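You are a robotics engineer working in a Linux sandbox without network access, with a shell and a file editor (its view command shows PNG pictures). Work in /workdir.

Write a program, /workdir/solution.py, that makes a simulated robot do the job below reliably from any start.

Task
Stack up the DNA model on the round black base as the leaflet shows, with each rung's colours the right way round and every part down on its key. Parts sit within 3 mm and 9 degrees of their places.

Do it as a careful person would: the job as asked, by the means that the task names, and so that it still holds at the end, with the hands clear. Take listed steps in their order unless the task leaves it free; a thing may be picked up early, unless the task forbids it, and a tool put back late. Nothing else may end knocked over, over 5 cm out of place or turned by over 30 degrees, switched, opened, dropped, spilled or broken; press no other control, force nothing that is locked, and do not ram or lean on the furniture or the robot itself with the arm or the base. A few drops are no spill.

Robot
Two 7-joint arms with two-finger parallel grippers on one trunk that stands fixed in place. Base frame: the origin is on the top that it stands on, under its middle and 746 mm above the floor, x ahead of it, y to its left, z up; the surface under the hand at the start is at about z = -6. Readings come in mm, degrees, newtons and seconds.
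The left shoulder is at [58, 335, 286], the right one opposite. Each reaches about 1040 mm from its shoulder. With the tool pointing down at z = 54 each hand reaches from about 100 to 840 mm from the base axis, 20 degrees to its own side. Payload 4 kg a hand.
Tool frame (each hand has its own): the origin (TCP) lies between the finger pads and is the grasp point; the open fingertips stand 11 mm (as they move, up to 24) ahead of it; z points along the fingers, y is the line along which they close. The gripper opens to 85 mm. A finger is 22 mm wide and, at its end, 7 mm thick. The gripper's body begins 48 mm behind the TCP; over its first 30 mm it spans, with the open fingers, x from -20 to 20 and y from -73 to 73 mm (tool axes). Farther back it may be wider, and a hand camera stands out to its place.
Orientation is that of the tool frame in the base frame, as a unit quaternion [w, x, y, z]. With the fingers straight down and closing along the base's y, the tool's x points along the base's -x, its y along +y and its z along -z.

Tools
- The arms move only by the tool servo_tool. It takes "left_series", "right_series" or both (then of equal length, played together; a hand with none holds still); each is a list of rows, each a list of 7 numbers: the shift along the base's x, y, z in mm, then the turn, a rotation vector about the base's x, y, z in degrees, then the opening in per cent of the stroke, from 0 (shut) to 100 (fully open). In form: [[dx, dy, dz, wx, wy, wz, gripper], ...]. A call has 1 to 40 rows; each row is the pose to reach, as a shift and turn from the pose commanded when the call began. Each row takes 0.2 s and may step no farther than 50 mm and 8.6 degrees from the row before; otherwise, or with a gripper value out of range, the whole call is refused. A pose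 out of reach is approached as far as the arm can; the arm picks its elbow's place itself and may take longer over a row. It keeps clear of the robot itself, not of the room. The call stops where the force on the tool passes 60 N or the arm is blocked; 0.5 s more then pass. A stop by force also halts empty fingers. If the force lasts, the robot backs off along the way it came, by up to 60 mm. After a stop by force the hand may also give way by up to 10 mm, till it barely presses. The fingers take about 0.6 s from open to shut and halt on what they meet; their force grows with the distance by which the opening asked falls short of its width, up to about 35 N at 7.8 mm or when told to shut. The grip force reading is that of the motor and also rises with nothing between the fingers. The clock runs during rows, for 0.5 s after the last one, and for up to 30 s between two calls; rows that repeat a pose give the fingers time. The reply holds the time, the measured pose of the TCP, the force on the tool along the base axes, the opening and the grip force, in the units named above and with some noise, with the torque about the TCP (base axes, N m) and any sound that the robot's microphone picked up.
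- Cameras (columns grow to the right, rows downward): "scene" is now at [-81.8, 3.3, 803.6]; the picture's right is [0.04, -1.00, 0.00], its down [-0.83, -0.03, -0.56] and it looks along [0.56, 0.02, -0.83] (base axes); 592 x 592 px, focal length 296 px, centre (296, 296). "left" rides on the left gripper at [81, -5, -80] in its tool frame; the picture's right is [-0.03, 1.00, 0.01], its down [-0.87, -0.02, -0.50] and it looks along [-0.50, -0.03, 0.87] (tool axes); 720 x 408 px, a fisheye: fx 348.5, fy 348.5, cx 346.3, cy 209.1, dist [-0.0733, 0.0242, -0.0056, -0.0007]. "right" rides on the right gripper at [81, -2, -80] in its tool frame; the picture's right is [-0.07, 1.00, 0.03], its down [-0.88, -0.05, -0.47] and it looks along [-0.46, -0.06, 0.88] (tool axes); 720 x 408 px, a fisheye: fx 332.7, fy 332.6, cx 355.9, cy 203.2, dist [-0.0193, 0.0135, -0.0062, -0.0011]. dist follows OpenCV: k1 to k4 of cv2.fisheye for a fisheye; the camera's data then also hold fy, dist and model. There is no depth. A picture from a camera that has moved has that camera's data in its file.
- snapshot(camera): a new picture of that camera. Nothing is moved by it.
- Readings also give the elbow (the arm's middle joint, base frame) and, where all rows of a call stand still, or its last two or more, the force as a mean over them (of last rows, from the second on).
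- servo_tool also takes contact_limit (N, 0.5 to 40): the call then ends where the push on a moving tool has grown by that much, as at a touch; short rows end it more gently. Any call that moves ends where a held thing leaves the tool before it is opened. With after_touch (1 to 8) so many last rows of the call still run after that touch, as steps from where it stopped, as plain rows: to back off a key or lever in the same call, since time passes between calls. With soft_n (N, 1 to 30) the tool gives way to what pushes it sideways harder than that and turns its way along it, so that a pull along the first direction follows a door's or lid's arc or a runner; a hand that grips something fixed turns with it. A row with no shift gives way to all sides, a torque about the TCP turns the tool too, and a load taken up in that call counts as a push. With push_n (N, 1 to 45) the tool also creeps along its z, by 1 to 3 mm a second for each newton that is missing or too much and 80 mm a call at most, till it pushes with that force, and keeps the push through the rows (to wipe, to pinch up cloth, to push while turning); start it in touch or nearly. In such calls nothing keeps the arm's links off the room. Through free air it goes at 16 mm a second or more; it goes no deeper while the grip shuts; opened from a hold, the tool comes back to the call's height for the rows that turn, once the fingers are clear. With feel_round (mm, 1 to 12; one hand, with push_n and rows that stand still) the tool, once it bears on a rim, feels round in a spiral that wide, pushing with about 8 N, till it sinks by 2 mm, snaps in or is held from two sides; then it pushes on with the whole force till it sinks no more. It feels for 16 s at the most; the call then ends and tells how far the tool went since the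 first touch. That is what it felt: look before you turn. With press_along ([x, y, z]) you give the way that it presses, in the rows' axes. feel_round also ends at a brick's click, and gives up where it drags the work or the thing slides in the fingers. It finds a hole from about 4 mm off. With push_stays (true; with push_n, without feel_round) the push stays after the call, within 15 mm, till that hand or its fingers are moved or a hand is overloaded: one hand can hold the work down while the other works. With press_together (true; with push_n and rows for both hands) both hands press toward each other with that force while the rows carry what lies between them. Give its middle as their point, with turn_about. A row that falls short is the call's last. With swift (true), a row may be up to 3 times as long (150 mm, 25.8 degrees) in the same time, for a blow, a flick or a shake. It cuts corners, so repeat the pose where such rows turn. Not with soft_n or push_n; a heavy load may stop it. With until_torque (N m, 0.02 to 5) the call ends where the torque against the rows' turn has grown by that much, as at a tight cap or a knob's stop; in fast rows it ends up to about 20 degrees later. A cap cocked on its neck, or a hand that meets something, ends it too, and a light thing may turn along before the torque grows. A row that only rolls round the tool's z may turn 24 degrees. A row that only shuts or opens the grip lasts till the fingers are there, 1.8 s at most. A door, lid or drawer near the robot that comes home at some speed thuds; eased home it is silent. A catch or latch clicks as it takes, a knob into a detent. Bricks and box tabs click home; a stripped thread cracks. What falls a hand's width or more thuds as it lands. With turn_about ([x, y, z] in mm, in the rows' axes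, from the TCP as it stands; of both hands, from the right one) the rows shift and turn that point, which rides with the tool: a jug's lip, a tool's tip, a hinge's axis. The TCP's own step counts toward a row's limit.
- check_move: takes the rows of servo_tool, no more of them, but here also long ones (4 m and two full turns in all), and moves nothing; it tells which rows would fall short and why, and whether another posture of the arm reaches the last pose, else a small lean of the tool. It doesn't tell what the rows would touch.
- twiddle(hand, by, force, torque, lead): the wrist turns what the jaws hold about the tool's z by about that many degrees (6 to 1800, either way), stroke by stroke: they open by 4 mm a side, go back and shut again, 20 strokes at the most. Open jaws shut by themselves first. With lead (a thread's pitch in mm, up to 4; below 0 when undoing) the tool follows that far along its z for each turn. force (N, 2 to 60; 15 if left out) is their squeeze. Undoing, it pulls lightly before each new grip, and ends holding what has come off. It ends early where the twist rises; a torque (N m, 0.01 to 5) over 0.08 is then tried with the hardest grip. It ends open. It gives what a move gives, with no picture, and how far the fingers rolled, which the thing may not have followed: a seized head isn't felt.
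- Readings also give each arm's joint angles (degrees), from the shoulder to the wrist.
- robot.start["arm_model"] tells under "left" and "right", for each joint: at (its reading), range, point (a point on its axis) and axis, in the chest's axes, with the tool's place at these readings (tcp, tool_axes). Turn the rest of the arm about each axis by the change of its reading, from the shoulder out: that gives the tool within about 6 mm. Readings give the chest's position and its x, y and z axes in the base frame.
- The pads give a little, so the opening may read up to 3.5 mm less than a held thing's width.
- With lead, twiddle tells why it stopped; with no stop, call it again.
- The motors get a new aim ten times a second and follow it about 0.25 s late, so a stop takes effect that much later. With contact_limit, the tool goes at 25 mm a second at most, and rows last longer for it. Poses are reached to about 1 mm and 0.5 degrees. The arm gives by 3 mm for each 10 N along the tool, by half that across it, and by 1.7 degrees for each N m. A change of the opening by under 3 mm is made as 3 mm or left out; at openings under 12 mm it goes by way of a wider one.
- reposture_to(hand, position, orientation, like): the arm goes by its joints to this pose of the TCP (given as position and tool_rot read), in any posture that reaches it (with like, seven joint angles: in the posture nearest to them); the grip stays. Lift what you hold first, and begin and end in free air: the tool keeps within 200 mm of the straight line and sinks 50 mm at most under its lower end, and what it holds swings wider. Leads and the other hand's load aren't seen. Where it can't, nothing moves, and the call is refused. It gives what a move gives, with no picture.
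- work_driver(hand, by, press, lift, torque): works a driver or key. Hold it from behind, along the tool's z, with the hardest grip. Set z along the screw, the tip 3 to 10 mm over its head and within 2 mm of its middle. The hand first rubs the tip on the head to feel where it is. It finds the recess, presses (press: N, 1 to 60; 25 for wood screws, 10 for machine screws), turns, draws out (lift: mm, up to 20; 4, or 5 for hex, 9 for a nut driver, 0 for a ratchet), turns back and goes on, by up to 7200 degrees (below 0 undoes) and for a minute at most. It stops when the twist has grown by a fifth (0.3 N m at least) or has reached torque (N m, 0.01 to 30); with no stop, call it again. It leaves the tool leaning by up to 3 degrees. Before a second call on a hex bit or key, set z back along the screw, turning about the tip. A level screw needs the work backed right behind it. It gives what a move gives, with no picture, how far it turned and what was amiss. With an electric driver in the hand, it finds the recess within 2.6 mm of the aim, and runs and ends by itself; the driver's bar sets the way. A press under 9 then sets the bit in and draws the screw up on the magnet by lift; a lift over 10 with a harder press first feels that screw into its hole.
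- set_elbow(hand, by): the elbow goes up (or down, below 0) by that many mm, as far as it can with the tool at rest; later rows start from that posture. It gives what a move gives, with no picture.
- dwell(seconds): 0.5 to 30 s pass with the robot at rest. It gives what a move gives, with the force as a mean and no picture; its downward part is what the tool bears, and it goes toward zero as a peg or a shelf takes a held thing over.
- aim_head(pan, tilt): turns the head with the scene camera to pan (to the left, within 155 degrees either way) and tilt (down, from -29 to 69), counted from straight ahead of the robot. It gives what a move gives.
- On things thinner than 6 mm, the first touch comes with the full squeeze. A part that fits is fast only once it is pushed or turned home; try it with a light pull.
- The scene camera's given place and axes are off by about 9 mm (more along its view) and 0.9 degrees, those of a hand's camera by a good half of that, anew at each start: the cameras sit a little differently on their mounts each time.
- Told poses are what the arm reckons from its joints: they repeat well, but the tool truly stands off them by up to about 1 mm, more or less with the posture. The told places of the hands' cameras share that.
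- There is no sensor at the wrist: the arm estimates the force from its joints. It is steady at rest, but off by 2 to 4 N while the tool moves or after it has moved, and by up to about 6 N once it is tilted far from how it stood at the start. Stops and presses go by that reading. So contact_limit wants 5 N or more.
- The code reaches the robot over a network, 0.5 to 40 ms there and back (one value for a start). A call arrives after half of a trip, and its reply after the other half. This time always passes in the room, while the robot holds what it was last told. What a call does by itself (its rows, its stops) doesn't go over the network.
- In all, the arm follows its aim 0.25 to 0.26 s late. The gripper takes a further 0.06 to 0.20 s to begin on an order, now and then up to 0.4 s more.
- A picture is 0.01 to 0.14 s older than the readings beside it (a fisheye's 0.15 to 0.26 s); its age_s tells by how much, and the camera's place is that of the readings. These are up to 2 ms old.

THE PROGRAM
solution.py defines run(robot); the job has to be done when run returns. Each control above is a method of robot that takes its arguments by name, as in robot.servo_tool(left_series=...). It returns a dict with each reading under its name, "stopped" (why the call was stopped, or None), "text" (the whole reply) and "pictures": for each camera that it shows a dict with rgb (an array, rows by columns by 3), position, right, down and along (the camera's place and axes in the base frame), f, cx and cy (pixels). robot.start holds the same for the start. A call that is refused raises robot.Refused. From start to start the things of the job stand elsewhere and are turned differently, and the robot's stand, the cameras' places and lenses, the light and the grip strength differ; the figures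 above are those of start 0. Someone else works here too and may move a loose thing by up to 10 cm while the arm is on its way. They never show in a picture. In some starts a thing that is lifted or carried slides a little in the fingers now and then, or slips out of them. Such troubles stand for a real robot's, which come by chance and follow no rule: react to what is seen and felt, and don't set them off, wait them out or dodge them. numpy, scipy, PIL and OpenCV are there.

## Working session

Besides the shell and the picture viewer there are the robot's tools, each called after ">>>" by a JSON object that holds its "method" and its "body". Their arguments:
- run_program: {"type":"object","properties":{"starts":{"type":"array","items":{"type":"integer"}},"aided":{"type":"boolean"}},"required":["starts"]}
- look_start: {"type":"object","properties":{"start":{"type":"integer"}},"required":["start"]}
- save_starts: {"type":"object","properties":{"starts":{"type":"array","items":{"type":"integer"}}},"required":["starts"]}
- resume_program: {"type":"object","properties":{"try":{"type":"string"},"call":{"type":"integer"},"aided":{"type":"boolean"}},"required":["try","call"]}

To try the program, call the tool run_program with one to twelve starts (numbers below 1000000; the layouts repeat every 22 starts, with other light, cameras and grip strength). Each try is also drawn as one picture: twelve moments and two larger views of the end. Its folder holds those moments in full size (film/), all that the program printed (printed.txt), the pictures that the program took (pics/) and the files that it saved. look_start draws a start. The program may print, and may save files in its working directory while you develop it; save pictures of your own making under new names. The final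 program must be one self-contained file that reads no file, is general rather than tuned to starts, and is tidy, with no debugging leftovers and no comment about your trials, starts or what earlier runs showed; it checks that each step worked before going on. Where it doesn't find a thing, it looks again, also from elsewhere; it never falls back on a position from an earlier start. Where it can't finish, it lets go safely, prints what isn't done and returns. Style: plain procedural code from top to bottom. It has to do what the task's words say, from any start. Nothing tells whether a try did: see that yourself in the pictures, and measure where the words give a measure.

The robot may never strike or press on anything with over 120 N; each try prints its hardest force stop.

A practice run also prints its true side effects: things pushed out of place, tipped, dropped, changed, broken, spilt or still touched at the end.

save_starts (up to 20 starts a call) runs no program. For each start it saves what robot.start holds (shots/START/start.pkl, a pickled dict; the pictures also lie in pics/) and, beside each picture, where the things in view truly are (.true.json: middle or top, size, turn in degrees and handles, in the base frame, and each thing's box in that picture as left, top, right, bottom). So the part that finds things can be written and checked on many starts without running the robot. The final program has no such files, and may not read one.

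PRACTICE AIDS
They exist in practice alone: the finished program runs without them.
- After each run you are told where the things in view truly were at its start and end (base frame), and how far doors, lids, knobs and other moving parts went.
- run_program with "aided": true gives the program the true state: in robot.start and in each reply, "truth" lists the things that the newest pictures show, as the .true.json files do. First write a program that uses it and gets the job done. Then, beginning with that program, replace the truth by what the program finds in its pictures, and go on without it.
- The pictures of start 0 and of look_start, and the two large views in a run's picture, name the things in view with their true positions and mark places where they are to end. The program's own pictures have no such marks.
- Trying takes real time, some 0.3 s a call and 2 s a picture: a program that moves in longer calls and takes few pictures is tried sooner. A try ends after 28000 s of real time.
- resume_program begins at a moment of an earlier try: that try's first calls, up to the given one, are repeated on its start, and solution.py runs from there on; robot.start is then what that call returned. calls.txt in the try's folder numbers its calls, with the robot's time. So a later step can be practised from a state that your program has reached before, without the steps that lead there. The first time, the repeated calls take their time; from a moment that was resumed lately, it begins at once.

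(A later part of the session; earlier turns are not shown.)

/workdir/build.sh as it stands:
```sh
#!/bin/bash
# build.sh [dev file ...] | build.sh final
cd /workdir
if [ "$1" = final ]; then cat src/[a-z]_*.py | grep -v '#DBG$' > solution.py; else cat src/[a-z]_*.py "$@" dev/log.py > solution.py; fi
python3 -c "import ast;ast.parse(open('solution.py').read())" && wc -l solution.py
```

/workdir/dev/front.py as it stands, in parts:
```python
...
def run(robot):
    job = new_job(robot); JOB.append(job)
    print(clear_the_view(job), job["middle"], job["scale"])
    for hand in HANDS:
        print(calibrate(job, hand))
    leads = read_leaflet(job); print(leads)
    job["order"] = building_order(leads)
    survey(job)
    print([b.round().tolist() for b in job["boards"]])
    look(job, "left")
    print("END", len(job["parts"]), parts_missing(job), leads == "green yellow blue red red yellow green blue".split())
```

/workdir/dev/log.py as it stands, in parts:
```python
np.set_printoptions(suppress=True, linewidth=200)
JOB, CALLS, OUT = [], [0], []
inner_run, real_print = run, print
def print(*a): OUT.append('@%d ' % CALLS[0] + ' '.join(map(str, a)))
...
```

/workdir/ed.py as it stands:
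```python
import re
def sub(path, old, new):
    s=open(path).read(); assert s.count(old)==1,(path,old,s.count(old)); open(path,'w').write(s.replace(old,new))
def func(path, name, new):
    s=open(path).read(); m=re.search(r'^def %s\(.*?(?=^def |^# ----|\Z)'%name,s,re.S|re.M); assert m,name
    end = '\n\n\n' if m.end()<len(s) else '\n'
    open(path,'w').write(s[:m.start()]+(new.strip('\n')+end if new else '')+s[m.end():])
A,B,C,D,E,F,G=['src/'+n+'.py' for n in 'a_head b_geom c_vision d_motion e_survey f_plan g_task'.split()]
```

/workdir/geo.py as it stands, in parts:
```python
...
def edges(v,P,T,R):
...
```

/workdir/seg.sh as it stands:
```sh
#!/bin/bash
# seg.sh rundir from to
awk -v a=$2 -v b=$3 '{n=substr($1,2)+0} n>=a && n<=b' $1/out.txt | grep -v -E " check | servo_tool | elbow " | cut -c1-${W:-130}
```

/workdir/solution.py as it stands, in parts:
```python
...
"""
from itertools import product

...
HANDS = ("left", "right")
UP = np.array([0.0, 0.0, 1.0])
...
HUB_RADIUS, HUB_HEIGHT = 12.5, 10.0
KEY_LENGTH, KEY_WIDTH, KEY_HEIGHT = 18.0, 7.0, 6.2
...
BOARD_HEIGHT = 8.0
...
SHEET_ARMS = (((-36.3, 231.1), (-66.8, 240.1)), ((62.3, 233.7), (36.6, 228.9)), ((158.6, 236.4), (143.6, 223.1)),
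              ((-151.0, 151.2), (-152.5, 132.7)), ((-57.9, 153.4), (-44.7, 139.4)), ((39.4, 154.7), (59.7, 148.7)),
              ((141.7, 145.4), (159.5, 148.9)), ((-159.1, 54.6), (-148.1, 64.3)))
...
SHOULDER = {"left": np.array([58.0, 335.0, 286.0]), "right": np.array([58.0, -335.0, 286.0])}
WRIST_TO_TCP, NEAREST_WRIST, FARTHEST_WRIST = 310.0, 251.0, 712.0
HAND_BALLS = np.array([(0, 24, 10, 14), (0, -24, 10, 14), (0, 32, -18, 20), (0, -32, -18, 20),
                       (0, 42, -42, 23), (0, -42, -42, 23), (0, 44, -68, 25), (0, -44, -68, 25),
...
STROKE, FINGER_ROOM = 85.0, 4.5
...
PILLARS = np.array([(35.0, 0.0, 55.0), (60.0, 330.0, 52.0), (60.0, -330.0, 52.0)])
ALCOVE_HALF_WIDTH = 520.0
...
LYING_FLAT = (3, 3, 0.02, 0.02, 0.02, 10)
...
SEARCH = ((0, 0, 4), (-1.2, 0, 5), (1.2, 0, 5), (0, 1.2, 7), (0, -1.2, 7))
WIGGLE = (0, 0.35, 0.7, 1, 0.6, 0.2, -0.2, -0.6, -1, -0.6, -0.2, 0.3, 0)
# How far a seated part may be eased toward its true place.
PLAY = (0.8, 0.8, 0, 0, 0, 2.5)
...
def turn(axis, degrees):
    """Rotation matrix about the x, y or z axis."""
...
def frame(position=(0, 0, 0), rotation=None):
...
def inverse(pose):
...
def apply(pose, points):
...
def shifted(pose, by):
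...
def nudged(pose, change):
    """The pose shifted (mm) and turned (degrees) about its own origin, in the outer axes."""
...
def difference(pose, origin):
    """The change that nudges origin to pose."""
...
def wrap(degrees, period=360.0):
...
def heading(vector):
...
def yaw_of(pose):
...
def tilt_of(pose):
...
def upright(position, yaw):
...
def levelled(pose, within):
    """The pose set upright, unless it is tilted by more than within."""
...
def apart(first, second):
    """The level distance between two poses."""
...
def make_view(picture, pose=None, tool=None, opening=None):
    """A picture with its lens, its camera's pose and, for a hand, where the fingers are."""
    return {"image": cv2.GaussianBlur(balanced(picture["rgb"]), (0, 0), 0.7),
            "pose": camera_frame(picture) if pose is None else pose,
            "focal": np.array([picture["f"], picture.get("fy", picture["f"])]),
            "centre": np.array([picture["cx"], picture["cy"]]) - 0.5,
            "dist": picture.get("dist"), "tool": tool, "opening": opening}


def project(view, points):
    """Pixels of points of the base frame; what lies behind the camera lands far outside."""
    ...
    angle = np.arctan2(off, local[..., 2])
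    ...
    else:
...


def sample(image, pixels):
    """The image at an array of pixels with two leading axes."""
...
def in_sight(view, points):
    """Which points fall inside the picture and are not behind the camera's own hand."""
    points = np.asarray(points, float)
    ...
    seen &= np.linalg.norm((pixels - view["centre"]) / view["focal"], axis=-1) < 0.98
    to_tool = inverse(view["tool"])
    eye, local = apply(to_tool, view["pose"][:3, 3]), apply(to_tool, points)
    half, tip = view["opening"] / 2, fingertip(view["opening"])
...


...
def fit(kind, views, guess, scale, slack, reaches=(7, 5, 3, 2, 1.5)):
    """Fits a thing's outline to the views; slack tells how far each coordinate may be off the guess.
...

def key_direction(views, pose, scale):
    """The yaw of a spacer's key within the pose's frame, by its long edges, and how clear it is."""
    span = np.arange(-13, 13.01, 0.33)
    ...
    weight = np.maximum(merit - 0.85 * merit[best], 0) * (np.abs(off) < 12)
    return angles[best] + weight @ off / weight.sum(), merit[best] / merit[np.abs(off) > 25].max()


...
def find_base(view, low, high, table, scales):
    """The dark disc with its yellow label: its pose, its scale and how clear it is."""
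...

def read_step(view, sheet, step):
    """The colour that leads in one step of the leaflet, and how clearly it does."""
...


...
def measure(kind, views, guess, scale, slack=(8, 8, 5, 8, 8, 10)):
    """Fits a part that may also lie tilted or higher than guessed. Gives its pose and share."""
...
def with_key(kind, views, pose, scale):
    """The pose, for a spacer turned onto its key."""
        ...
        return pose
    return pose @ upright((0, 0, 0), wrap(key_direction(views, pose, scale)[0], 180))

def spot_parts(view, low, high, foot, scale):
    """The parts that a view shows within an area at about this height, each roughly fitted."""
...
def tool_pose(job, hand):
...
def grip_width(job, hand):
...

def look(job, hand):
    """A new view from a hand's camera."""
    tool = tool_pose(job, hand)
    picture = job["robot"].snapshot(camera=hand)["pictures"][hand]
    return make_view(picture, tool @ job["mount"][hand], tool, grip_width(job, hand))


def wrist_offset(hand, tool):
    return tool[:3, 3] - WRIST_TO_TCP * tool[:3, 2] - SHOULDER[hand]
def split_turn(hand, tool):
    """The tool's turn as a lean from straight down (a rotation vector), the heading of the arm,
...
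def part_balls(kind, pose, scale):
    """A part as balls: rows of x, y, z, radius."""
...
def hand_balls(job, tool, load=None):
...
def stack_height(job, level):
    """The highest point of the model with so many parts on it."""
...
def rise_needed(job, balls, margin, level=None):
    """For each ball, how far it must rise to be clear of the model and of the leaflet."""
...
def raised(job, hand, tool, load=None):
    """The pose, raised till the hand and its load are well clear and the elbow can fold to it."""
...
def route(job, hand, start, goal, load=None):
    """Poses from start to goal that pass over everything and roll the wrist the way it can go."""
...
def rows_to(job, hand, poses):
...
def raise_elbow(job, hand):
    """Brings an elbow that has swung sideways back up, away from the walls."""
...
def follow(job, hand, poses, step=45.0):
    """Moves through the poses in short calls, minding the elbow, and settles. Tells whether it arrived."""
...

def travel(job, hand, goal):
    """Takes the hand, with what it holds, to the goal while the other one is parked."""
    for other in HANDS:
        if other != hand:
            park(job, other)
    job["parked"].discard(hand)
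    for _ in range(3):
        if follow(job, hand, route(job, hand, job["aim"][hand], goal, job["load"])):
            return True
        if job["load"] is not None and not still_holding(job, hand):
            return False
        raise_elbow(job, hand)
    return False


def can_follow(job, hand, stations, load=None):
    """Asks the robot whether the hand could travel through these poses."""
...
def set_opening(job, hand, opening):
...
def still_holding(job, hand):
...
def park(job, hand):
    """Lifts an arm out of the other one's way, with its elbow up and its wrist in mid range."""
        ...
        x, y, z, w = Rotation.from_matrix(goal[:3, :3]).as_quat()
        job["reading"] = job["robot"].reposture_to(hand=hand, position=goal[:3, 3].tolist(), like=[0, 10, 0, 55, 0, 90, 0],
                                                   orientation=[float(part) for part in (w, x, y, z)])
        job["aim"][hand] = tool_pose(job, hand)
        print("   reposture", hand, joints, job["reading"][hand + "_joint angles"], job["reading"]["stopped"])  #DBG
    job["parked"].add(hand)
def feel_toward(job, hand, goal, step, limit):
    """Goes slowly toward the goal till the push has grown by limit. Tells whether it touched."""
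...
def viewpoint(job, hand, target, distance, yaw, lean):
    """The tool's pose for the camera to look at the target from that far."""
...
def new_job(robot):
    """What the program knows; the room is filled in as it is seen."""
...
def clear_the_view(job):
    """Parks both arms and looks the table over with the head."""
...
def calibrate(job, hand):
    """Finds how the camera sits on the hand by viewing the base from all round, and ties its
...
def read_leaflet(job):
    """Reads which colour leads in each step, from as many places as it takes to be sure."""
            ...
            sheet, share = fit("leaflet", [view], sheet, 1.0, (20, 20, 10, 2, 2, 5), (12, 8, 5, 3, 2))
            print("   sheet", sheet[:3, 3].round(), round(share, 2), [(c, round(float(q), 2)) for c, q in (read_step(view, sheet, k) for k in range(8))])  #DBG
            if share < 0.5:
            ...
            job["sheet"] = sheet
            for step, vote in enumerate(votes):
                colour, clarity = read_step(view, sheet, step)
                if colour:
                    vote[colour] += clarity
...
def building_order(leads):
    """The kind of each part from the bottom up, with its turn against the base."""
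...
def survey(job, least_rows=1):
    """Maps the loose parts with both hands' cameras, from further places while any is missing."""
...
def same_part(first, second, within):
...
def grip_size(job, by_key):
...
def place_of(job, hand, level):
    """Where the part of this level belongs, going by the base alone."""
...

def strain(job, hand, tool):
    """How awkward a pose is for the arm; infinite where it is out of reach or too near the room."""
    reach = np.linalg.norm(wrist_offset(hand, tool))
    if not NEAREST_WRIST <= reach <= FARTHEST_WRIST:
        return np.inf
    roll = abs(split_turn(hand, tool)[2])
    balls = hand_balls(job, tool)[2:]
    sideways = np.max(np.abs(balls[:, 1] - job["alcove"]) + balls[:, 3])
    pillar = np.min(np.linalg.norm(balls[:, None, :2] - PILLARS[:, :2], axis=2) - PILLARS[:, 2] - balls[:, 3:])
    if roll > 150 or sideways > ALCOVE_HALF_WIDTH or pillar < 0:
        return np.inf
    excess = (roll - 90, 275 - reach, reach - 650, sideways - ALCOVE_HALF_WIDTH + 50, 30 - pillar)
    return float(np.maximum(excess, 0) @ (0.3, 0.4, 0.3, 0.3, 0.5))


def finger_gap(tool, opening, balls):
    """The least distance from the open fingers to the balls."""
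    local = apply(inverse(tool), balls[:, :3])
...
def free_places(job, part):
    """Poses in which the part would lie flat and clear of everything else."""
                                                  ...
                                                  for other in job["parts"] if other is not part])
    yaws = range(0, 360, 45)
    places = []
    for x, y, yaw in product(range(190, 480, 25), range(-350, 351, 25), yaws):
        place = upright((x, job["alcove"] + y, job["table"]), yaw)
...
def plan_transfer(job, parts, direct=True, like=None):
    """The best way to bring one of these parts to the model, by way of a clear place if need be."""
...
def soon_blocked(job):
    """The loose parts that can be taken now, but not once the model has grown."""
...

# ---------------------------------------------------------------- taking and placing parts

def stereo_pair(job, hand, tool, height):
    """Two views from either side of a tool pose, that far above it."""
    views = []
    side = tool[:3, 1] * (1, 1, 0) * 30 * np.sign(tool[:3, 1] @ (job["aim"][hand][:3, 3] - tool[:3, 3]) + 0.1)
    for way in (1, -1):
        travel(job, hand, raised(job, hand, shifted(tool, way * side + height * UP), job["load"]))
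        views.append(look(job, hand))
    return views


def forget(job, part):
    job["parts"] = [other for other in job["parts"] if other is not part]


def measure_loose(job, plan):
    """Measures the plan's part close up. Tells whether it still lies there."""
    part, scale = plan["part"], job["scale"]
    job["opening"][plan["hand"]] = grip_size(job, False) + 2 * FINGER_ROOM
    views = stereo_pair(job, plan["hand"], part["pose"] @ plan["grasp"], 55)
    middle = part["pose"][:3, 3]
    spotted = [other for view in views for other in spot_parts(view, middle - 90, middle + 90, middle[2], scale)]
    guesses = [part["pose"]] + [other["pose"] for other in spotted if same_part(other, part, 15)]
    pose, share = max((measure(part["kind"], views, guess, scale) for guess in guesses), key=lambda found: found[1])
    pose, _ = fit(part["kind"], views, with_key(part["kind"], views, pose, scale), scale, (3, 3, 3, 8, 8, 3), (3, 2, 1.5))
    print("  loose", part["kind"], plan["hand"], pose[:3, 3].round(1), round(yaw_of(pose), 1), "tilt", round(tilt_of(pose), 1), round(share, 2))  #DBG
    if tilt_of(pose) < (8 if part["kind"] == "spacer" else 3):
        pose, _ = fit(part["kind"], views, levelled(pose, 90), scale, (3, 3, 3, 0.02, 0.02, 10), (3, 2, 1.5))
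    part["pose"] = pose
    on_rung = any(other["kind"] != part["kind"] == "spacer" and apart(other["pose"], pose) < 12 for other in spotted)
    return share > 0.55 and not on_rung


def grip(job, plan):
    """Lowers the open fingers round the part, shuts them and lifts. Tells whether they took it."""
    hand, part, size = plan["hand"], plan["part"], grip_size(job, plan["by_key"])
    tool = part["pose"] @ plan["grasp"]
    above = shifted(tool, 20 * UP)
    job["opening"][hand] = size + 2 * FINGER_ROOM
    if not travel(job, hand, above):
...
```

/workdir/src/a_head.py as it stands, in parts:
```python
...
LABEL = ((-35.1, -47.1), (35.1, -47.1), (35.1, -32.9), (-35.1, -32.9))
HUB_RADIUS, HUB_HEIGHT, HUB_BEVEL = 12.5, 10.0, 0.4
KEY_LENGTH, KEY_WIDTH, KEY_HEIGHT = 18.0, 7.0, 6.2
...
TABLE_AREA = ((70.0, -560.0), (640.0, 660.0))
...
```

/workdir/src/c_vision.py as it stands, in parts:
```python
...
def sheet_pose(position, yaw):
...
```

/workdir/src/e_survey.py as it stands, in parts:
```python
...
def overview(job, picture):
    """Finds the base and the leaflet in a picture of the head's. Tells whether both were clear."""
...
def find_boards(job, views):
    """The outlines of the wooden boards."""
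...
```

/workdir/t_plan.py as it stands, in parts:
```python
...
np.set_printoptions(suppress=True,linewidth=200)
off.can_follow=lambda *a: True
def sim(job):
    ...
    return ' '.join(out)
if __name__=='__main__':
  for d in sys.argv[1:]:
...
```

```bash
cd /workdir && cp -r src src_bak_011 && python3 - <<'EOF'
from ed import *
sub(A,"12.5, 10.0, 0.4","12.5, 10.0, 0.2")
sub(A,"WRIST_TO_TCP, NEAREST_WRIST, FARTHEST_WRIST = 310.0, 251.0, 712.0","OTHER = {\"left\": \"right\", \"right\": \"left\"}\nWRIST_TO_TCP, NEAREST_WRIST, FARTHEST_WRIST, WRIST_TO_OTHER_ARM = 310.0, 251.0, 712.0, 150.0")
# screens
sub(B,'"tool": tool, "opening": opening}','"tool": tool, "opening": opening, "screens": np.zeros((0, 4))}')
sub(B,'''def project(view''','''def screened(view, balls):
    """The view, knowing that these balls (rows of x, y, z, radius) hide what lies behind them."""
    return dict(view, screens=np.vstack([view["screens"], balls]))


def project(view''')
sub(B,'''    """Which points fall inside the picture and are not behind the camera's own hand."""''','''    """Which points fall inside the picture and are neither screened nor behind the camera's own hand."""''')
sub(B,'''    to_tool = inverse(view["tool"])
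''','''    rays, middles = points - view["pose"][:3, 3], view["screens"][:, :3] - view["pose"][:3, 3]
    lengths = np.linalg.norm(rays, axis=-1, keepdims=True)
    along = rays @ middles.T / lengths
    seen &= ~((along < lengths) & ((middles ** 2).sum(1) - along ** 2 < view["screens"][:, 3] ** 2)).any(-1)
    to_tool = inverse(view["tool"])
''')
func(D,'look','''
def look(job, hand):
    """A new view from a hand's camera."""
    tool, load = tool_pose(job, hand), job["load"]
    picture = job["robot"].snapshot(camera=hand)["pictures"][hand]
    view = make_view(picture, tool @ job["mount"][hand], tool, grip_width(job, hand))
    return view if load is None else screened(view, part_balls(load["kind"], tool @ load["pose"], job["scale"]))
''')
func(D,'travel','''
def travel(job, hand, goal):
    """Takes the hand, with what it holds, to the goal while the other one is parked."""
    park(job, OTHER[hand])
    job["parked"].discard(hand)
    for _ in range(3):
        if follow(job, hand, route(job, hand, job["aim"][hand], goal, job["load"])):
            return True
        if job["load"] is not None and not still_holding(job, hand):
            return False
        raise_elbow(job, hand)
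        if job["aim"][hand][0, 3] < 260:
            ahead = raised(job, hand, shifted(job["aim"][hand], (50, 0, 0)), job["load"])
            follow(job, hand, route(job, hand, job["aim"][hand], ahead, job["load"]))
    return False
''')
func(D,'can_follow','''
def can_follow(job, hand, stations):
    """Asks the robot whether the hand could travel through these poses once the other one is parked."""
    park(job, OTHER[hand])
    poses, last = [], job["aim"][hand]
    for station in stations:
        poses += route(job, hand, last, station)[-2::-5][::-1] + [station]
        last = station
    reply = job["robot"].check_move(**{hand + "_series": rows_to(job, hand, poses[:40])})
    if "fall short" in reply["text"]: print("   check", len(poses), reply["text"][:170])  #DBG
    return "fall short" not in reply["text"]
''')
sub(D,'''        job["reading"] = job["robot"].reposture_to(hand=hand, position=goal[:3, 3].tolist(), like=[0, 10, 0, 55, 0, 90, 0],
                                                   orientation=[float(part) for part in (w, x, y, z)])
        job["aim"][hand] = tool_pose(job, hand)
''','''        with suppress(job["robot"].Refused):
            job["reading"] = job["robot"].reposture_to(hand=hand, position=goal[:3, 3].tolist(), like=PARKED_JOINTS,
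                                                       orientation=[float(part) for part in (w, x, y, z)])
            job["aim"][hand] = tool_pose(job, hand)
''')
sub(A,"from itertools import product","from contextlib import suppress\nfrom itertools import product")
sub(A,"HAND_BALLS = ","PARKED_JOINTS = [0, 10, 0, 55, 0, 90, 0]\nHAND_BALLS = ")
func(F,'strain','''
def strain(job, hand, tool):
    """How awkward a pose is for the arm; infinite where it is out of reach or too near the room."""
    wrist = wrist_offset(hand, tool)
    reach = np.linalg.norm(wrist)
    other_arm = np.linalg.norm(wrist[:2] + SHOULDER[hand][:2] - SHOULDER[OTHER[hand]][:2]) - WRIST_TO_OTHER_ARM
    if not NEAREST_WRIST <= reach <= FARTHEST_WRIST or other_arm < 0:
        return np.inf
    roll = abs(split_turn(hand, tool)[2])
    balls = hand_balls(job, tool)[2:]
    wall = ALCOVE_HALF_WIDTH - np.max(np.abs(balls[:, 1] - job["alcove"]) + balls[:, 3])
    pillar = np.min(np.linalg.norm(balls[:, None, :2] - PILLARS[:, :2], axis=2) - PILLARS[:, 2] - balls[:, 3:])
    if roll > 150 or wall < 0 or pillar < 0:
        return np.inf
    excess = (roll - 90, 275 - reach, reach - 650, 50 - wall, 30 - pillar, 40 - other_arm)
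    return float(np.maximum(excess, 0) @ (0.3, 0.4, 0.3, 0.3, 0.5, 1.0))
''')
sub(C,'''    """The yaw of a spacer's key within the pose's frame, by its long edges, and how clear it is."""''','''    """The yaw of a spacer's key within the pose's frame, by its long edges."""''')
sub(C,", merit[best] / merit[np.abs(off) > 25].max()","")
sub(C,"key_direction(views, pose, scale)[0]","key_direction(views, pose, scale)")
func(C,'read_step','''
def leading_colour(view, pose, arms):
    """The colour of the first of a rung's two arms, which lie at these places, and how clear it is."""
    spots = apply(pose, [[(x + dx, y + dy, 0) for dx in (-1, 0, 1) for dy in (-1, 0, 1)] for x, y in arms])
    if not in_sight(view, spots).all():
        return None, 0.0
    lead, other = np.log(sample(view["image"], project(view, spots)).mean(1) + 0.03)
    tint = lead - other - np.mean(lead - other)
    red, yellow = tint @ (0.77, -0.62, -0.15), tint @ (0.58, 0.21, -0.79)
    clarity = abs(abs(red) - abs(yellow)) / (np.linalg.norm(tint) + 0.15)
    if abs(red) > abs(yellow):
        return ("red" if red > 0 else "green"), clarity
    return ("yellow" if yellow > 0 else "blue"), clarity


def colours_right(kind, views, pose, scale):
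    """Whether the views leave no doubt that a part in this pose is of that kind and that way round."""
    top = pose @ frame(0.9 * HUB_HEIGHT * scale * UP)
    votes = [leading_colour(view, top, ((x, 0), (-x, 0))) for view in views for x in (22, 30, 38)]
    if kind != "spacer" and min(c if k == kind else -c for k, c in votes) < 0: print("  COLOUR", kind, votes)  #DBG
    return kind == "spacer" or sum(clarity if colour == kind else -clarity for colour, clarity in votes) >= 0
''')
sub(E,"(read_step(view, sheet, k) for k in range(8))","(leading_colour(view, sheet, k) for k in SHEET_ARMS)")
sub(E,'''            for step, vote in enumerate(votes):
                colour, clarity = read_step(view, sheet, step)
''','''            for arms, vote in zip(SHEET_ARMS, votes):
                colour, clarity = leading_colour(view, sheet, arms)
''')
sub(F,'''    yaws = range(0, 360, 45)
''','')
sub(F,"range(-350, 351, 25), yaws)","range(-350, 351, 25), range(0, 360, 45))")
open(G,'w').write('''

# ---------------------------------------------------------------- taking and placing parts

def stereo_pair(job, hand, tool, height):
    """Two views from beside a tool pose, that far above it; none if the hand does not get there."""
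    side = tool[:3, 1] * (1, 1, 0) * 30 * np.sign(tool[:3, 1] @ (job["aim"][hand][:3, 3] - tool[:3, 3]) + 0.1)
    pairs = [[raised(job, hand, shifted(tool, way * side + height * UP), job["load"]) for way in ways]
             for ways in ((1, -1), (2, 0), (0, -2))]
    views = []
    for station in next((pair for pair in pairs if all(strain(job, hand, pose) < np.inf for pose in pair)), pairs[0]):
        if not travel(job, hand, station):
            return []
        views.append(look(job, hand))
    return views


def forget(job, part):
    job["parts"] = [other for other in job["parts"] if other is not part]


def measure_loose(job, plan):
    """Measures the plan's part close up. Tells whether it still lies there."""
    hand, part, kind, scale = plan["hand"], plan["part"], plan["part"]["kind"], job["scale"]
    job["opening"][hand] = grip_size(job, False) + 2 * FINGER_ROOM
    views = stereo_pair(job, hand, part["pose"] @ plan["grasp"], 55)
    if not views:
        return False
    middle = part["pose"][:3, 3]
    spotted = [other for view in views for other in spot_parts(view, middle - 90, middle + 90, middle[2], scale)]
    guesses = [part["pose"]] + [other["pose"] for other in spotted if same_part(other, part, 15)]
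    pose, share = max((measure(kind, views, guess, scale) for guess in guesses), key=lambda found: found[1])
    pose, _ = fit(kind, views, with_key(kind, views, pose, scale), scale, (3, 3, 3, 8, 8, 3), (3, 2, 1.5))
    print("  loose", kind, hand, pose[:3, 3].round(1), round(yaw_of(pose), 1), "tilt", round(tilt_of(pose), 1), round(share, 2))  #DBG
    if tilt_of(pose) < (8 if kind == "spacer" else 3):
        pose, _ = fit(kind, views, levelled(pose, 90), scale, (3, 3, 3, 0.02, 0.02, 10), (3, 2, 1.5))
        sink = min(job["base"][hand][2, 3] + np.array([0, BOARD_HEIGHT]) - pose[2, 3], key=abs)
        if abs(sink) < 3.5:
            pose, _ = fit(kind, views, shifted(pose, 0.7 * sink * UP), scale, LYING_FLAT, (4, 3, 2, 1.5))
    part["pose"] = pose
    on_rung = any(other["kind"] != kind == "spacer" and apart(other["pose"], pose) < 12 for other in spotted)
    return share > 0.55 and not on_rung and colours_right(kind, views, pose, scale)


def grip(job, plan):
    """Lowers the open fingers round the part, shuts them and lifts. Tells whether they took it."""
    hand, part, size = plan["hand"], plan["part"], grip_size(job, plan["by_key"])
    tool = part["pose"] @ plan["grasp"]
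    above = shifted(tool, 20 * UP)
    job["opening"][hand] = size + 2 * FINGER_ROOM
    if not travel(job, hand, above):
        return False
    feel_toward(job, hand, tool, 2.5, 9)
    print("  grip", difference(tool_pose(job, hand), tool).round(1), job["reading"]["stopped"])  #DBG
    if np.linalg.norm(difference(tool_pose(job, hand), tool)[:3]) < 2:
        held = inverse(tool_pose(job, hand)) @ part["pose"]
        set_opening(job, hand, 0.0)
        if abs(grip_width(job, hand) - size) > 0.5: print("  WIDTH", grip_width(job, hand), round(size, 1))  #DBG
        if -3.5 < grip_width(job, hand) - size < 1.5:
            job["load"] = {"kind": part["kind"], "pose": shifted(held, (0, -held[1, 3], 0)), "size": size, "hand": hand}
            forget(job, part)
            LIFTED[:] = job["reading"]["time_s"], tool[:3, 3]  #DBG
        else:
            set_opening(job, hand, size + 2 * FINGER_ROOM)
    follow(job, hand, [above], 8)
    return job["load"] is not None


def in_hand(job, hand, views):
    """Checks how the load sits in the fingers. Tells whether that is known well enough to place it."""
    load = job["load"]
    tool = inverse(load["pose"])
    views = [dict(view, tool=tool, pose=tool @ job["mount"][hand], screens=np.zeros((0, 4))) for view in views]
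    pose, share = fit(load["kind"], views, np.eye(4), job["scale"], LYING_FLAT, (9, 6, 4, 2.5, 1.5))
    print("  hand", difference(pose, np.eye(4))[[0, 1, 5]].round(2), round(share, 2), grip_width(job, hand))  #DBG
    if share < 0.4 or np.linalg.norm(pose[:3, 3]) > (2.0 if load["kind"] == "spacer" else 1.3):
        return False
    if load["kind"] != "spacer":
        load["pose"] = load["pose"] @ pose
    return True


def release(job, hand):
    """Opens the fingers just clear of the load and lifts them off it."""
    set_opening(job, hand, job["load"]["size"] + 2 * FINGER_ROOM)
    job["load"] = None
    follow(job, hand, [shifted(job["aim"][hand], 25 * UP)], 8)


def lay_down(job, hand, place):
    """Sets the load down at a clear place, by touch. Tells whether it got there."""
    load = job["load"]
    tool = place @ inverse(load["pose"])
    if not (still_holding(job, hand) and travel(job, hand, shifted(tool, 14 * UP))):
        return False
    feel_toward(job, hand, shifted(tool, -10 * UP), 1.0, 6)
    if not still_holding(job, hand):
        return False
    print("  laid", difference(tool_pose(job, hand), tool).round(1), place[:3, 3].round())  #DBG
    job["parts"].append({"kind": load["kind"], "pose": levelled(tool_pose(job, hand) @ load["pose"], 90)})
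    release(job, hand)
    return True


def empty_hand(job):
    """Lays down whatever a hand still holds at a clear place nearby."""
    if job["load"] is None:
        return
    hand, grasp = job["load"]["hand"], inverse(job["load"]["pose"])
    if still_holding(job, hand):
        places = [place for place in free_places(job, job["load"])
                  if rise_needed(job, hand_balls(job, place @ grasp), 10).max() <= 0]
        places.sort(key=lambda place: strain(job, hand, place @ grasp) + 0.1 * apart(place, job["aim"][hand]))
        if any(lay_down(job, hand, place) for place in places[:20:5]):
            return
    if still_holding(job, hand):
        feel_toward(job, hand, shifted(job["aim"][hand], (job["table"] - job["aim"][hand][2, 3]) * UP), 2.5, 6)
    else: print("  LOST", job["load"]["kind"], job["aim"][hand][:3, 3].round(), round(job["reading"]["time_s"] - LIFTED[0], 1), LIFTED[1].round(), job["middle"].round())  #DBG
    release(job, hand)


def move_base(job, hand, pose):
    """Notes a new pose of the base, as this hand sees it."""
    change = upright((*pose[:2, 3], job["base"][hand][2, 3]), yaw_of(pose)) @ inverse(job["base"][hand])
    job["base"] = {other: change @ base for other, base in job["base"].items()}
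    job["middle"] = pose[:2, 3]


def fit_base(job, hand, views, guess, reaches):
    """Fits what the parts on it leave to be seen of the base."""
    change = guess @ inverse(job["base"][hand])
    for level, (kind, _) in enumerate(job["order"][:job["level"]]):
        views = [screened(view, part_balls(kind, change @ place_of(job, hand, level), job["scale"])) for view in views]
    return fit("base", views, guess, job["scale"], (5, 5, 0.1, 0.02, 0.02, 3), reaches)


def sight_seat(job, hand, views):
    """Where the next part has to go to fit the top key, or None if the model is not as it was left."""
    scale, level = job["scale"], job["level"]
    base, share = fit_base(job, hand, views, job["base"][hand], (6, 4, 2.5, 1.5))
    print("  base", difference(base, job["base"][hand])[[0, 1, 2, 5]].round(2), round(share, 2))  #DBG
    if share > 0.4:
        move_base(job, hand, base)
    kind, place = (job["order"][level - 1][0], place_of(job, hand, level - 1)) if level else ("base", job["base"][hand])
    top, share = fit(kind, views, place, scale, (3, 3, 0.3, 0.02, 0.02, 5), (9, 6, 4, 2.5, 1.5))
    top = with_key(kind, views, top, scale)
    print("  top", kind, difference(top, place)[[0, 1, 2, 5]].round(2), round(share, 2))  #DBG
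    if share < 0.4 or apart(top, place) > 6:
        return None
    yaw = yaw_of(top) if abs(wrap(yaw_of(top) - yaw_of(place))) < 8 else yaw_of(place)
    return upright(top[:3, 3], yaw) @ inverse(place) @ place_of(job, hand, level)


def lower_onto_key(job, hand, seat):
    """Lowers the load onto the key by touch. Where it stops on the key's bevel, a slight twist to
    and fro lets it in; failing that it tries round about. Tells whether it went all the way down."""
    grasp = inverse(job["load"]["pose"])
    ahead, aside = turn("z", yaw_of(seat @ grasp))[:, :2].T
    key = KEY_HEIGHT * job["scale"]
    for x, y, twist in SEARCH:
        spot = shifted(seat, x * ahead + y * aside)
        hover = shifted(spot @ grasp, (key + 2.5) * UP)
        follow(job, hand, [hover], 8)
        for twisted in (False, True):
            if still_holding(job, hand):
                feel_toward(job, hand, shifted(spot @ grasp, -5 * UP), 0.7, 7)
            height = (tool_pose(job, hand) @ job["load"]["pose"])[2, 3] - seat[2, 3]
            miss = difference(tool_pose(job, hand), spot @ grasp)  #DBG
            print("  lower", (x, y, twist), twisted, bool(job["reading"]["stopped"]), round(height, 1), "off", round(miss[:3] @ ahead, 1), round(miss[:3] @ aside, 1))  #DBG
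            if not still_holding(job, hand):
                return False
            if -3.5 < height < (2.4 if twisted else 1.5):
                return True
            if twisted or not 0 < height < key + 1.5:
                break
            pressed = shifted(spot, (height - 2) * UP)
            follow(job, hand, [pressed @ upright((0, 0, 0), twist * share) @ grasp for share in WIGGLE], 8)
        follow(job, hand, [hover], 4)
    return False


def put_on_model(job, hand, goal):
    """Brings the load to its place on the model. Tells whether it is seen to sit there."""
    views = stereo_pair(job, hand, goal @ inverse(job["load"]["pose"]), 30) if still_holding(job, hand) else []
    if not views or not still_holding(job, hand) or not in_hand(job, hand, views):
        print("  SLIPPED", grip_width(job, hand))  #DBG
        return False
    seat = sight_seat(job, hand, views)
    if seat is None:
        print("  NOSEAT")  #DBG
        return False
    either_way = upright((0, 0, 0), 180 * (abs(wrap(yaw_of(seat) - yaw_of(goal))) > 90))
    seat, place = seat @ either_way, place_of(job, hand, job["level"]) @ either_way
    grasp = inverse(job["load"]["pose"])
    if not follow(job, hand, [shifted(seat @ grasp, 20 * UP)], 15) or not lower_onto_key(job, hand, seat):
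        print("  NOT IN")  #DBG
        look(job, hand)  #DBG
        return False
    # The keys have some play, which is taken up toward the true place so that it does not add up.
    slack = np.clip(difference(place, seat), -np.array(PLAY), PLAY)
    slack[2] = (tool_pose(job, hand) @ job["load"]["pose"])[2, 3] - seat[2, 3] + 0.4
    follow(job, hand, [nudged(seat, slack) @ grasp], 8)
    release(job, hand)
    views = stereo_pair(job, hand, seat @ grasp, 55)
    return bool(views) and sits_right(job, views, sight_part(job, views, job["level"], seat), seat)


def sight_part(job, views, level, seat):
    """The part of this level, as the views show it at or near its seat, or None."""
    kind = job["order"][level][0]
    pose, share = max((measure(kind, views, shifted(seat, height * UP), job["scale"], (3, 3, 5, 3, 3, 10))
                       for height in (0, 5)), key=lambda found: found[1])
    pose = with_key(kind, views, pose, job["scale"])
    print("  sits", difference(pose, seat).round(2), round(share, 2))  #DBG
    return {"kind": kind, "pose": pose} if share > 0.5 and pose[2, 3] > seat[2, 3] - 5 else None


def sits_right(job, views, part, seat):
    """Whether a part is down on its seat, with its colours the right way round."""
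    if part is None:
        return False
    miss = difference(part["pose"], seat)
    return (np.linalg.norm(miss[:2]) < 3 and miss[2] < 3 and np.linalg.norm(miss[3:]) < 8
            and colours_right(part["kind"], views, part["pose"], job["scale"]))


def transfer(job, parts, direct=True):
    """Takes one of these parts to the model or to a clear place. Tells whether that went as planned."""
    plan = plan_transfer(job, parts, direct)
    for _ in range(3):
        if plan is None:
            break
        part, hand, seen_for = plan["part"], plan["hand"], plan["part"]["pose"] @ plan["grasp"]
        if not measure_loose(job, plan):
            job["failures"].append(seen_for)
            return False
        plan = plan_transfer(job, [part], direct, seen_for)
        if plan and plan["hand"] == hand and np.abs(difference(part["pose"] @ plan["grasp"], seen_for)).max() < 32:
            break
    if plan is None:
        print("  NOPLAN")  #DBG
        return False
    print("  plan", plan["hand"], plan["direct"], plan["by_key"], round(plan["cost"]), "lean", round(180 - tilt_of(plan["grasp"])))  #DBG
    if not grip(job, plan):
        job["failures"].append(plan["part"]["pose"] @ plan["grasp"])
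        return False
    done = (put_on_model if plan["direct"] else lay_down)(job, plan["hand"], plan["goal"])
    if done and plan["direct"]:
        job["level"] += 1
    empty_hand(job)
    return done


# ---------------------------------------------------------------- the job

def views_of_model(job, hand):
    """Views of the whole model from three sides."""
    target = np.r_[job["middle"], (job["table"] + stack_height(job, job["level"])) / 2]
    job["opening"][hand] = STROKE
    views = []
    for roll in (-65, 0, 65):
        if travel(job, hand, viewpoint(job, hand, target, 240, heading(target - SHOULDER[hand]) + roll, 8)):
            views.append(look(job, hand))
    return views


def inspect_model(job):
    """Finds the model anew. A part on top that was not counted yet is counted if it sits right, and
    taken off if not. Tells whether the model is sound so far."""
    for hand in sorted(HANDS, key=lambda hand: -abs(SHOULDER[hand][1] - job["middle"][1])):
        views = views_of_model(job, hand)
        if len(views) < 2:
            continue
        guesses = [find_base(view, job["middle"] - 190, job["middle"] + 190, job["base"][hand][2, 3], [job["scale"]])[0]
                   for view in views]
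        base, share = max((fit_base(job, hand, views, guess, (12, 8, 5, 3, 2, 1.5))
                           for guess in [job["base"][hand]] + guesses), key=lambda found: found[1])
        print("  inspect", hand, difference(base, job["base"][hand])[[0, 1, 2, 5]].round(2), round(share, 2))  #DBG
        if share < 0.4:
            continue
        move_base(job, hand, base)
        if job["level"] < len(job["order"]):
            place = place_of(job, hand, job["level"])
            part = sight_part(job, views, job["level"], place)
            if sits_right(job, views, part, place):
                job["level"] += 1
            elif part is not None:
                return transfer(job, [part], False)
        place = place_of(job, hand, job["level"] - 1)
        if job["level"] == 0 or sits_right(job, views, sight_part(job, views, job["level"] - 1, place), place):
            return True
    return False


def get_ready(job):
    """Finds the base, calibrates both hands and reads the leaflet. Gives what went wrong, if anything."""
    if not clear_the_view(job):
        return "the base or the leaflet was not found"
    for hand in HANDS:
        if not any(calibrate(job, hand) for _ in range(4)):
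            return f"the base could not be measured with the {hand} hand"
    leads = read_leaflet(job)
    if leads is None:
        return "the leaflet could not be read"
    job["order"] = building_order(leads)
    return None


def build(job):
    """Stacks the parts, looking everything over after each setback. Gives what went wrong, if anything."""
    survey(job)
    attempts = [0] * len(job["order"])
    while job["level"] < len(job["order"]):
        level, kind = job["level"], job["order"][job["level"]][0]
        print("LEVEL", job["level"], kind, job["reading"]["time_s"])  #DBG
        attempts[level] += 1
        if attempts[level] > MOST_ATTEMPTS:
            return "the next part could not be found, taken or seated"
        urgent = [part for part in soon_blocked(job) if part["kind"] != kind and attempts[level] < 4]
        if not transfer(job, urgent or [part for part in job["parts"] if part["kind"] == kind], not urgent):
            inspect_model(job)
            survey(job, attempts[level] // 2)
    return None if inspect_model(job) else "the finished model is not seen to stand as it should"


def run(robot):
    job = new_job(robot)
    JOB.append(job)  #DBG
    try:
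        problem = get_ready(job) or build(job)
    except robot.Refused as refusal:
        problem = f"the robot refused a move ({refusal})"
    with suppress(robot.Refused):
        empty_hand(job)
        for hand in HANDS:
            park(job, hand)
    if problem:
        print(f"Not done: {problem}. The model has {job['level']} of its {2 * len(SHEET_ARMS) - 1} parts.")
    else:
        print("The model is complete.")
''')
sub(A,"# How far a seated part","# How often a level is attempted before the job is given up.\nMOST_ATTEMPTS = 10\n# How far a seated part")
sub('dev/log.py',"JOB, CALLS, OUT = [], [0], []","JOB, CALLS, OUT, LIFTED = [], [0], [], [0, np.zeros(3)]\nMOST_ATTEMPTS = 5")
EOF
./build.sh && python3 -m pyflakes solution.py 2>/dev/null | head; python3 t_plan.py runs/008_start{1,8,14}
```

```text
1633 solution.py
runs/008_start1 r:-8/0 r:0/0 r:0/0 l:6/0 r:6/0 r:8/0 r:-11/0 r:12/6 r:5/0 r:25/6 r:6/0 r:41/12 r:5/0 l:61/12 lDK:175/0 l:0/0 8
runs/008_start8 l:6/0 l:-3/0 l:0/0 l:0/0 l:0/0 l:0/0 l:4/0 l:0/0 l:15/0 r:6/0 r:29/0 r:12/6 r:15/0 lD:152/24 l:-2/0 l:0/0 8
runs/008_start14 l:-6/0 l:-1/0 l:-5/0 l:0/0 l:0/0 r:21/6 r:0/0 l:38/12 r:9/0 r:42/12 l:6/0 lD:163/24 l:-2/0 r:51/6 lDK:247/12 l:0/0 lD:104/0 l:0/0 20
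```

```bash
cd /workdir
cat > t_all.py <<'EOF'
from t_plan import *
def job_of(n):
    st=pickle.load(open('shots/%d/start.pkl'%n,'rb'))
    class Rb: start=st
    job=new_job(Rb); T={}
    for f in glob.glob('shots/%d/pics/*.true.json'%n):
        t=json.load(open(f))
        for x in (t if isinstance(t,list) else t['things']): T[(x['name'],tuple(x['centre']))]=x
    T=list(T.values()); b=[t for t in T if 'base' in t['name']][0]; l=[t for t in T if 'leaflet' in t['name']][0]
    s=job['scale']=b['size'][0]/130; job['table']=b['foot_top_z'][0]; B=upright((*b['centre'][:2],job['table']),b['yaw'])
    job['base']={h:B for h in HANDS}; job['middle']=B[:2,3]; job['alcove']=B[1,3]
    job['sheet']=sheet_pose(np.r_[l['centre'][:2],job['table']]-96*turn('z',l['yaw'])[:,1],l['yaw'])
    job['order']=building_order('green yellow blue red red yellow green blue'.split())
    for t in T:
        if 'rung' in t['name'] or 'spacer' in t['name']:
            k='spacer' if 'spacer' in t['name'] else 'green' if 'green' in t['name'] else 'blue'
            job['parts'].append(dict(kind=k,pose=upright((*t['centre'][:2],t['centre'][2]-(8 if k=='spacer' else 10.3)*s),t['yaw']+180*(k=='blue'))))
    job['boards']=find_boards(job,[make_view(st['pictures']['scene'])])
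    return job
if __name__=='__main__':
  for n in map(int,sys.argv[1:]):
    try: job=job_of(n)
    except Exception as e: print(n,repr(e)); continue
    N=len(job['parts']); o=sim(job)
    print(n,N,' '.join(w for w in o.split() if not(w[1:2]==':' and int(w[2:].split('/')[0])<40)),flush=True)
EOF
(OMP_NUM_THREADS=1 python3 t_all.py $(seq 0 2 25) > v/o0.txt &  OMP_NUM_THREADS=1 python3 t_all.py $(seq 1 2 25) > v/o1.txt; wait); sort -n v/o0.txt v/o1.txt | cut -c1-230
```

```text
0 IndexError('list index out of range')
1 IndexError('list index out of range')
2 IndexError('list index out of range')
3 IndexError('list index out of range')
4 IndexError('list index out of range')
5 IndexError('list index out of range')
6 IndexError('list index out of range')
7 IndexError('list index out of range')
8 IndexError('list index out of range')
9 IndexError('list index out of range')
10 IndexError('list index out of range')
11 IndexError('list index out of range')
12 IndexError('list index out of range')
13 IndexError('list index out of range')
14 IndexError('list index out of range')
15 IndexError('list index out of range')
16 IndexError('list index out of range')
17 IndexError('list index out of range')
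18 IndexError('list index out of range')
19 IndexError('list index out of range')
20 IndexError('list index out of range')
21 IndexError('list index out of range')
22 IndexError('list index out of range')
23 IndexError('list index out of range')
24 IndexError('list index out of range')
25 IndexError('list index out of range')
```

```bash
cd /workdir && cat tab.py; cat shots/*/pics/*.true.json | grep -o '"name": "[^"]*"' | sort | uniq -c
```

```text
import json,pickle,glob
for s in range(26):
    T={}
    for c in ['scene','left','right']:
        for t in json.load(open(f'shots/{s}/pics/000_{c}.true.json'))['things']:
            T[(t['name'],tuple(t['centre']))]=t
    st=pickle.load(open(f'shots/{s}/start.pkl','rb'))
    print('==',s,st['left_position'],st['right_position'],st['head pan, tilt'],st['left_joint angles'],st['right_joint angles'])
    for nm in sorted(set(k[0] for k in T)):
        L=[t for k,t in T.items() if k[0]==nm]
        print('  ',nm[:12],len(L),L[0]['size'],' '.join('(%d,%d,%d|%d%s)'%(*t['centre'],t['yaw'],(' T%d'%t['tilt']) if t['tilt'] else '') for t in L))
    312 "name": "green and red rung"
      6 "name": "helix base"
     63 "name": "helix leaflet"
    546 "name": "helix spacer"
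      9 "name": "right helix board"
    312 "name": "yellow and blue rung"
```

```bash
cd /workdir && python3 - <<'EOF'
s=open('t_all.py').read()
a=s.index("    T=list(T.values())"); b=s.index("    job['order']")
s=s[:a]+'''    T=list(T.values()); zs=[t['foot_top_z'][0] for t in T if 'rung' in t['name'] or 'spacer' in t['name']]
    job['table']=max(zs)-8; overview(job,st['pictures']['scene'])
    s=job['scale']=[t for t in T if 'rung' in t['name']][0]['size'][0]/117
    B=find_base(make_view(st['pictures']['scene']),*TABLE_AREA,job['table'],[s])[0]
    job['base']={h:B for h in HANDS}; job['middle']=B[:2,3]; job['alcove']=B[1,3]
'''+s[b:]
open('t_all.py','w').write(s)
EOF
(OMP_NUM_THREADS=1 python3 t_all.py $(seq 0 2 25) > v/o0.txt &  OMP_NUM_THREADS=1 python3 t_all.py $(seq 1 2 25) > v/o1.txt; wait); sort -n v/o0.txt v/o1.txt | cut -c1-230
```

```text
0 15 r:41/12 r:67/12
1 15 r:42/12 l:60/12 lDK:174/0
2 15 r:45/12 r:60/12 lD:165/18
3 15 lDK:246/12
4 15 
5 15 l:57/12 r:68/12 lDK:185/0
6 15 
7 15 r:43/12 l:63/12
8 15 l:46/12 rDK:173/0 lDK:182/0
9 15 r:44/12 l:42/6 r:76/12
10 15 r:54/12
11 15 r:68/12 lD:127/6 lD:144/18
12 15 
13 15 l:74/12
14 15 r:49/12 r:45/6 rD:176/24
15 15 r:85/12 r:97/12
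16 15 
17 15 r:48/12 lD:146/18 lDK:169/0
18 15 
19 15 r:44/12 lD:151/18
20 15 
21 15 r:42/12 r:45/12 lD:203/24 lD:164/24
22 15 r:41/12 r:67/12
23 15 r:42/12 l:60/12 lDK:175/0
24 15 r:45/12 r:60/12 lD:166/18
25 15 lDK:174/0 lDK:245/12
```

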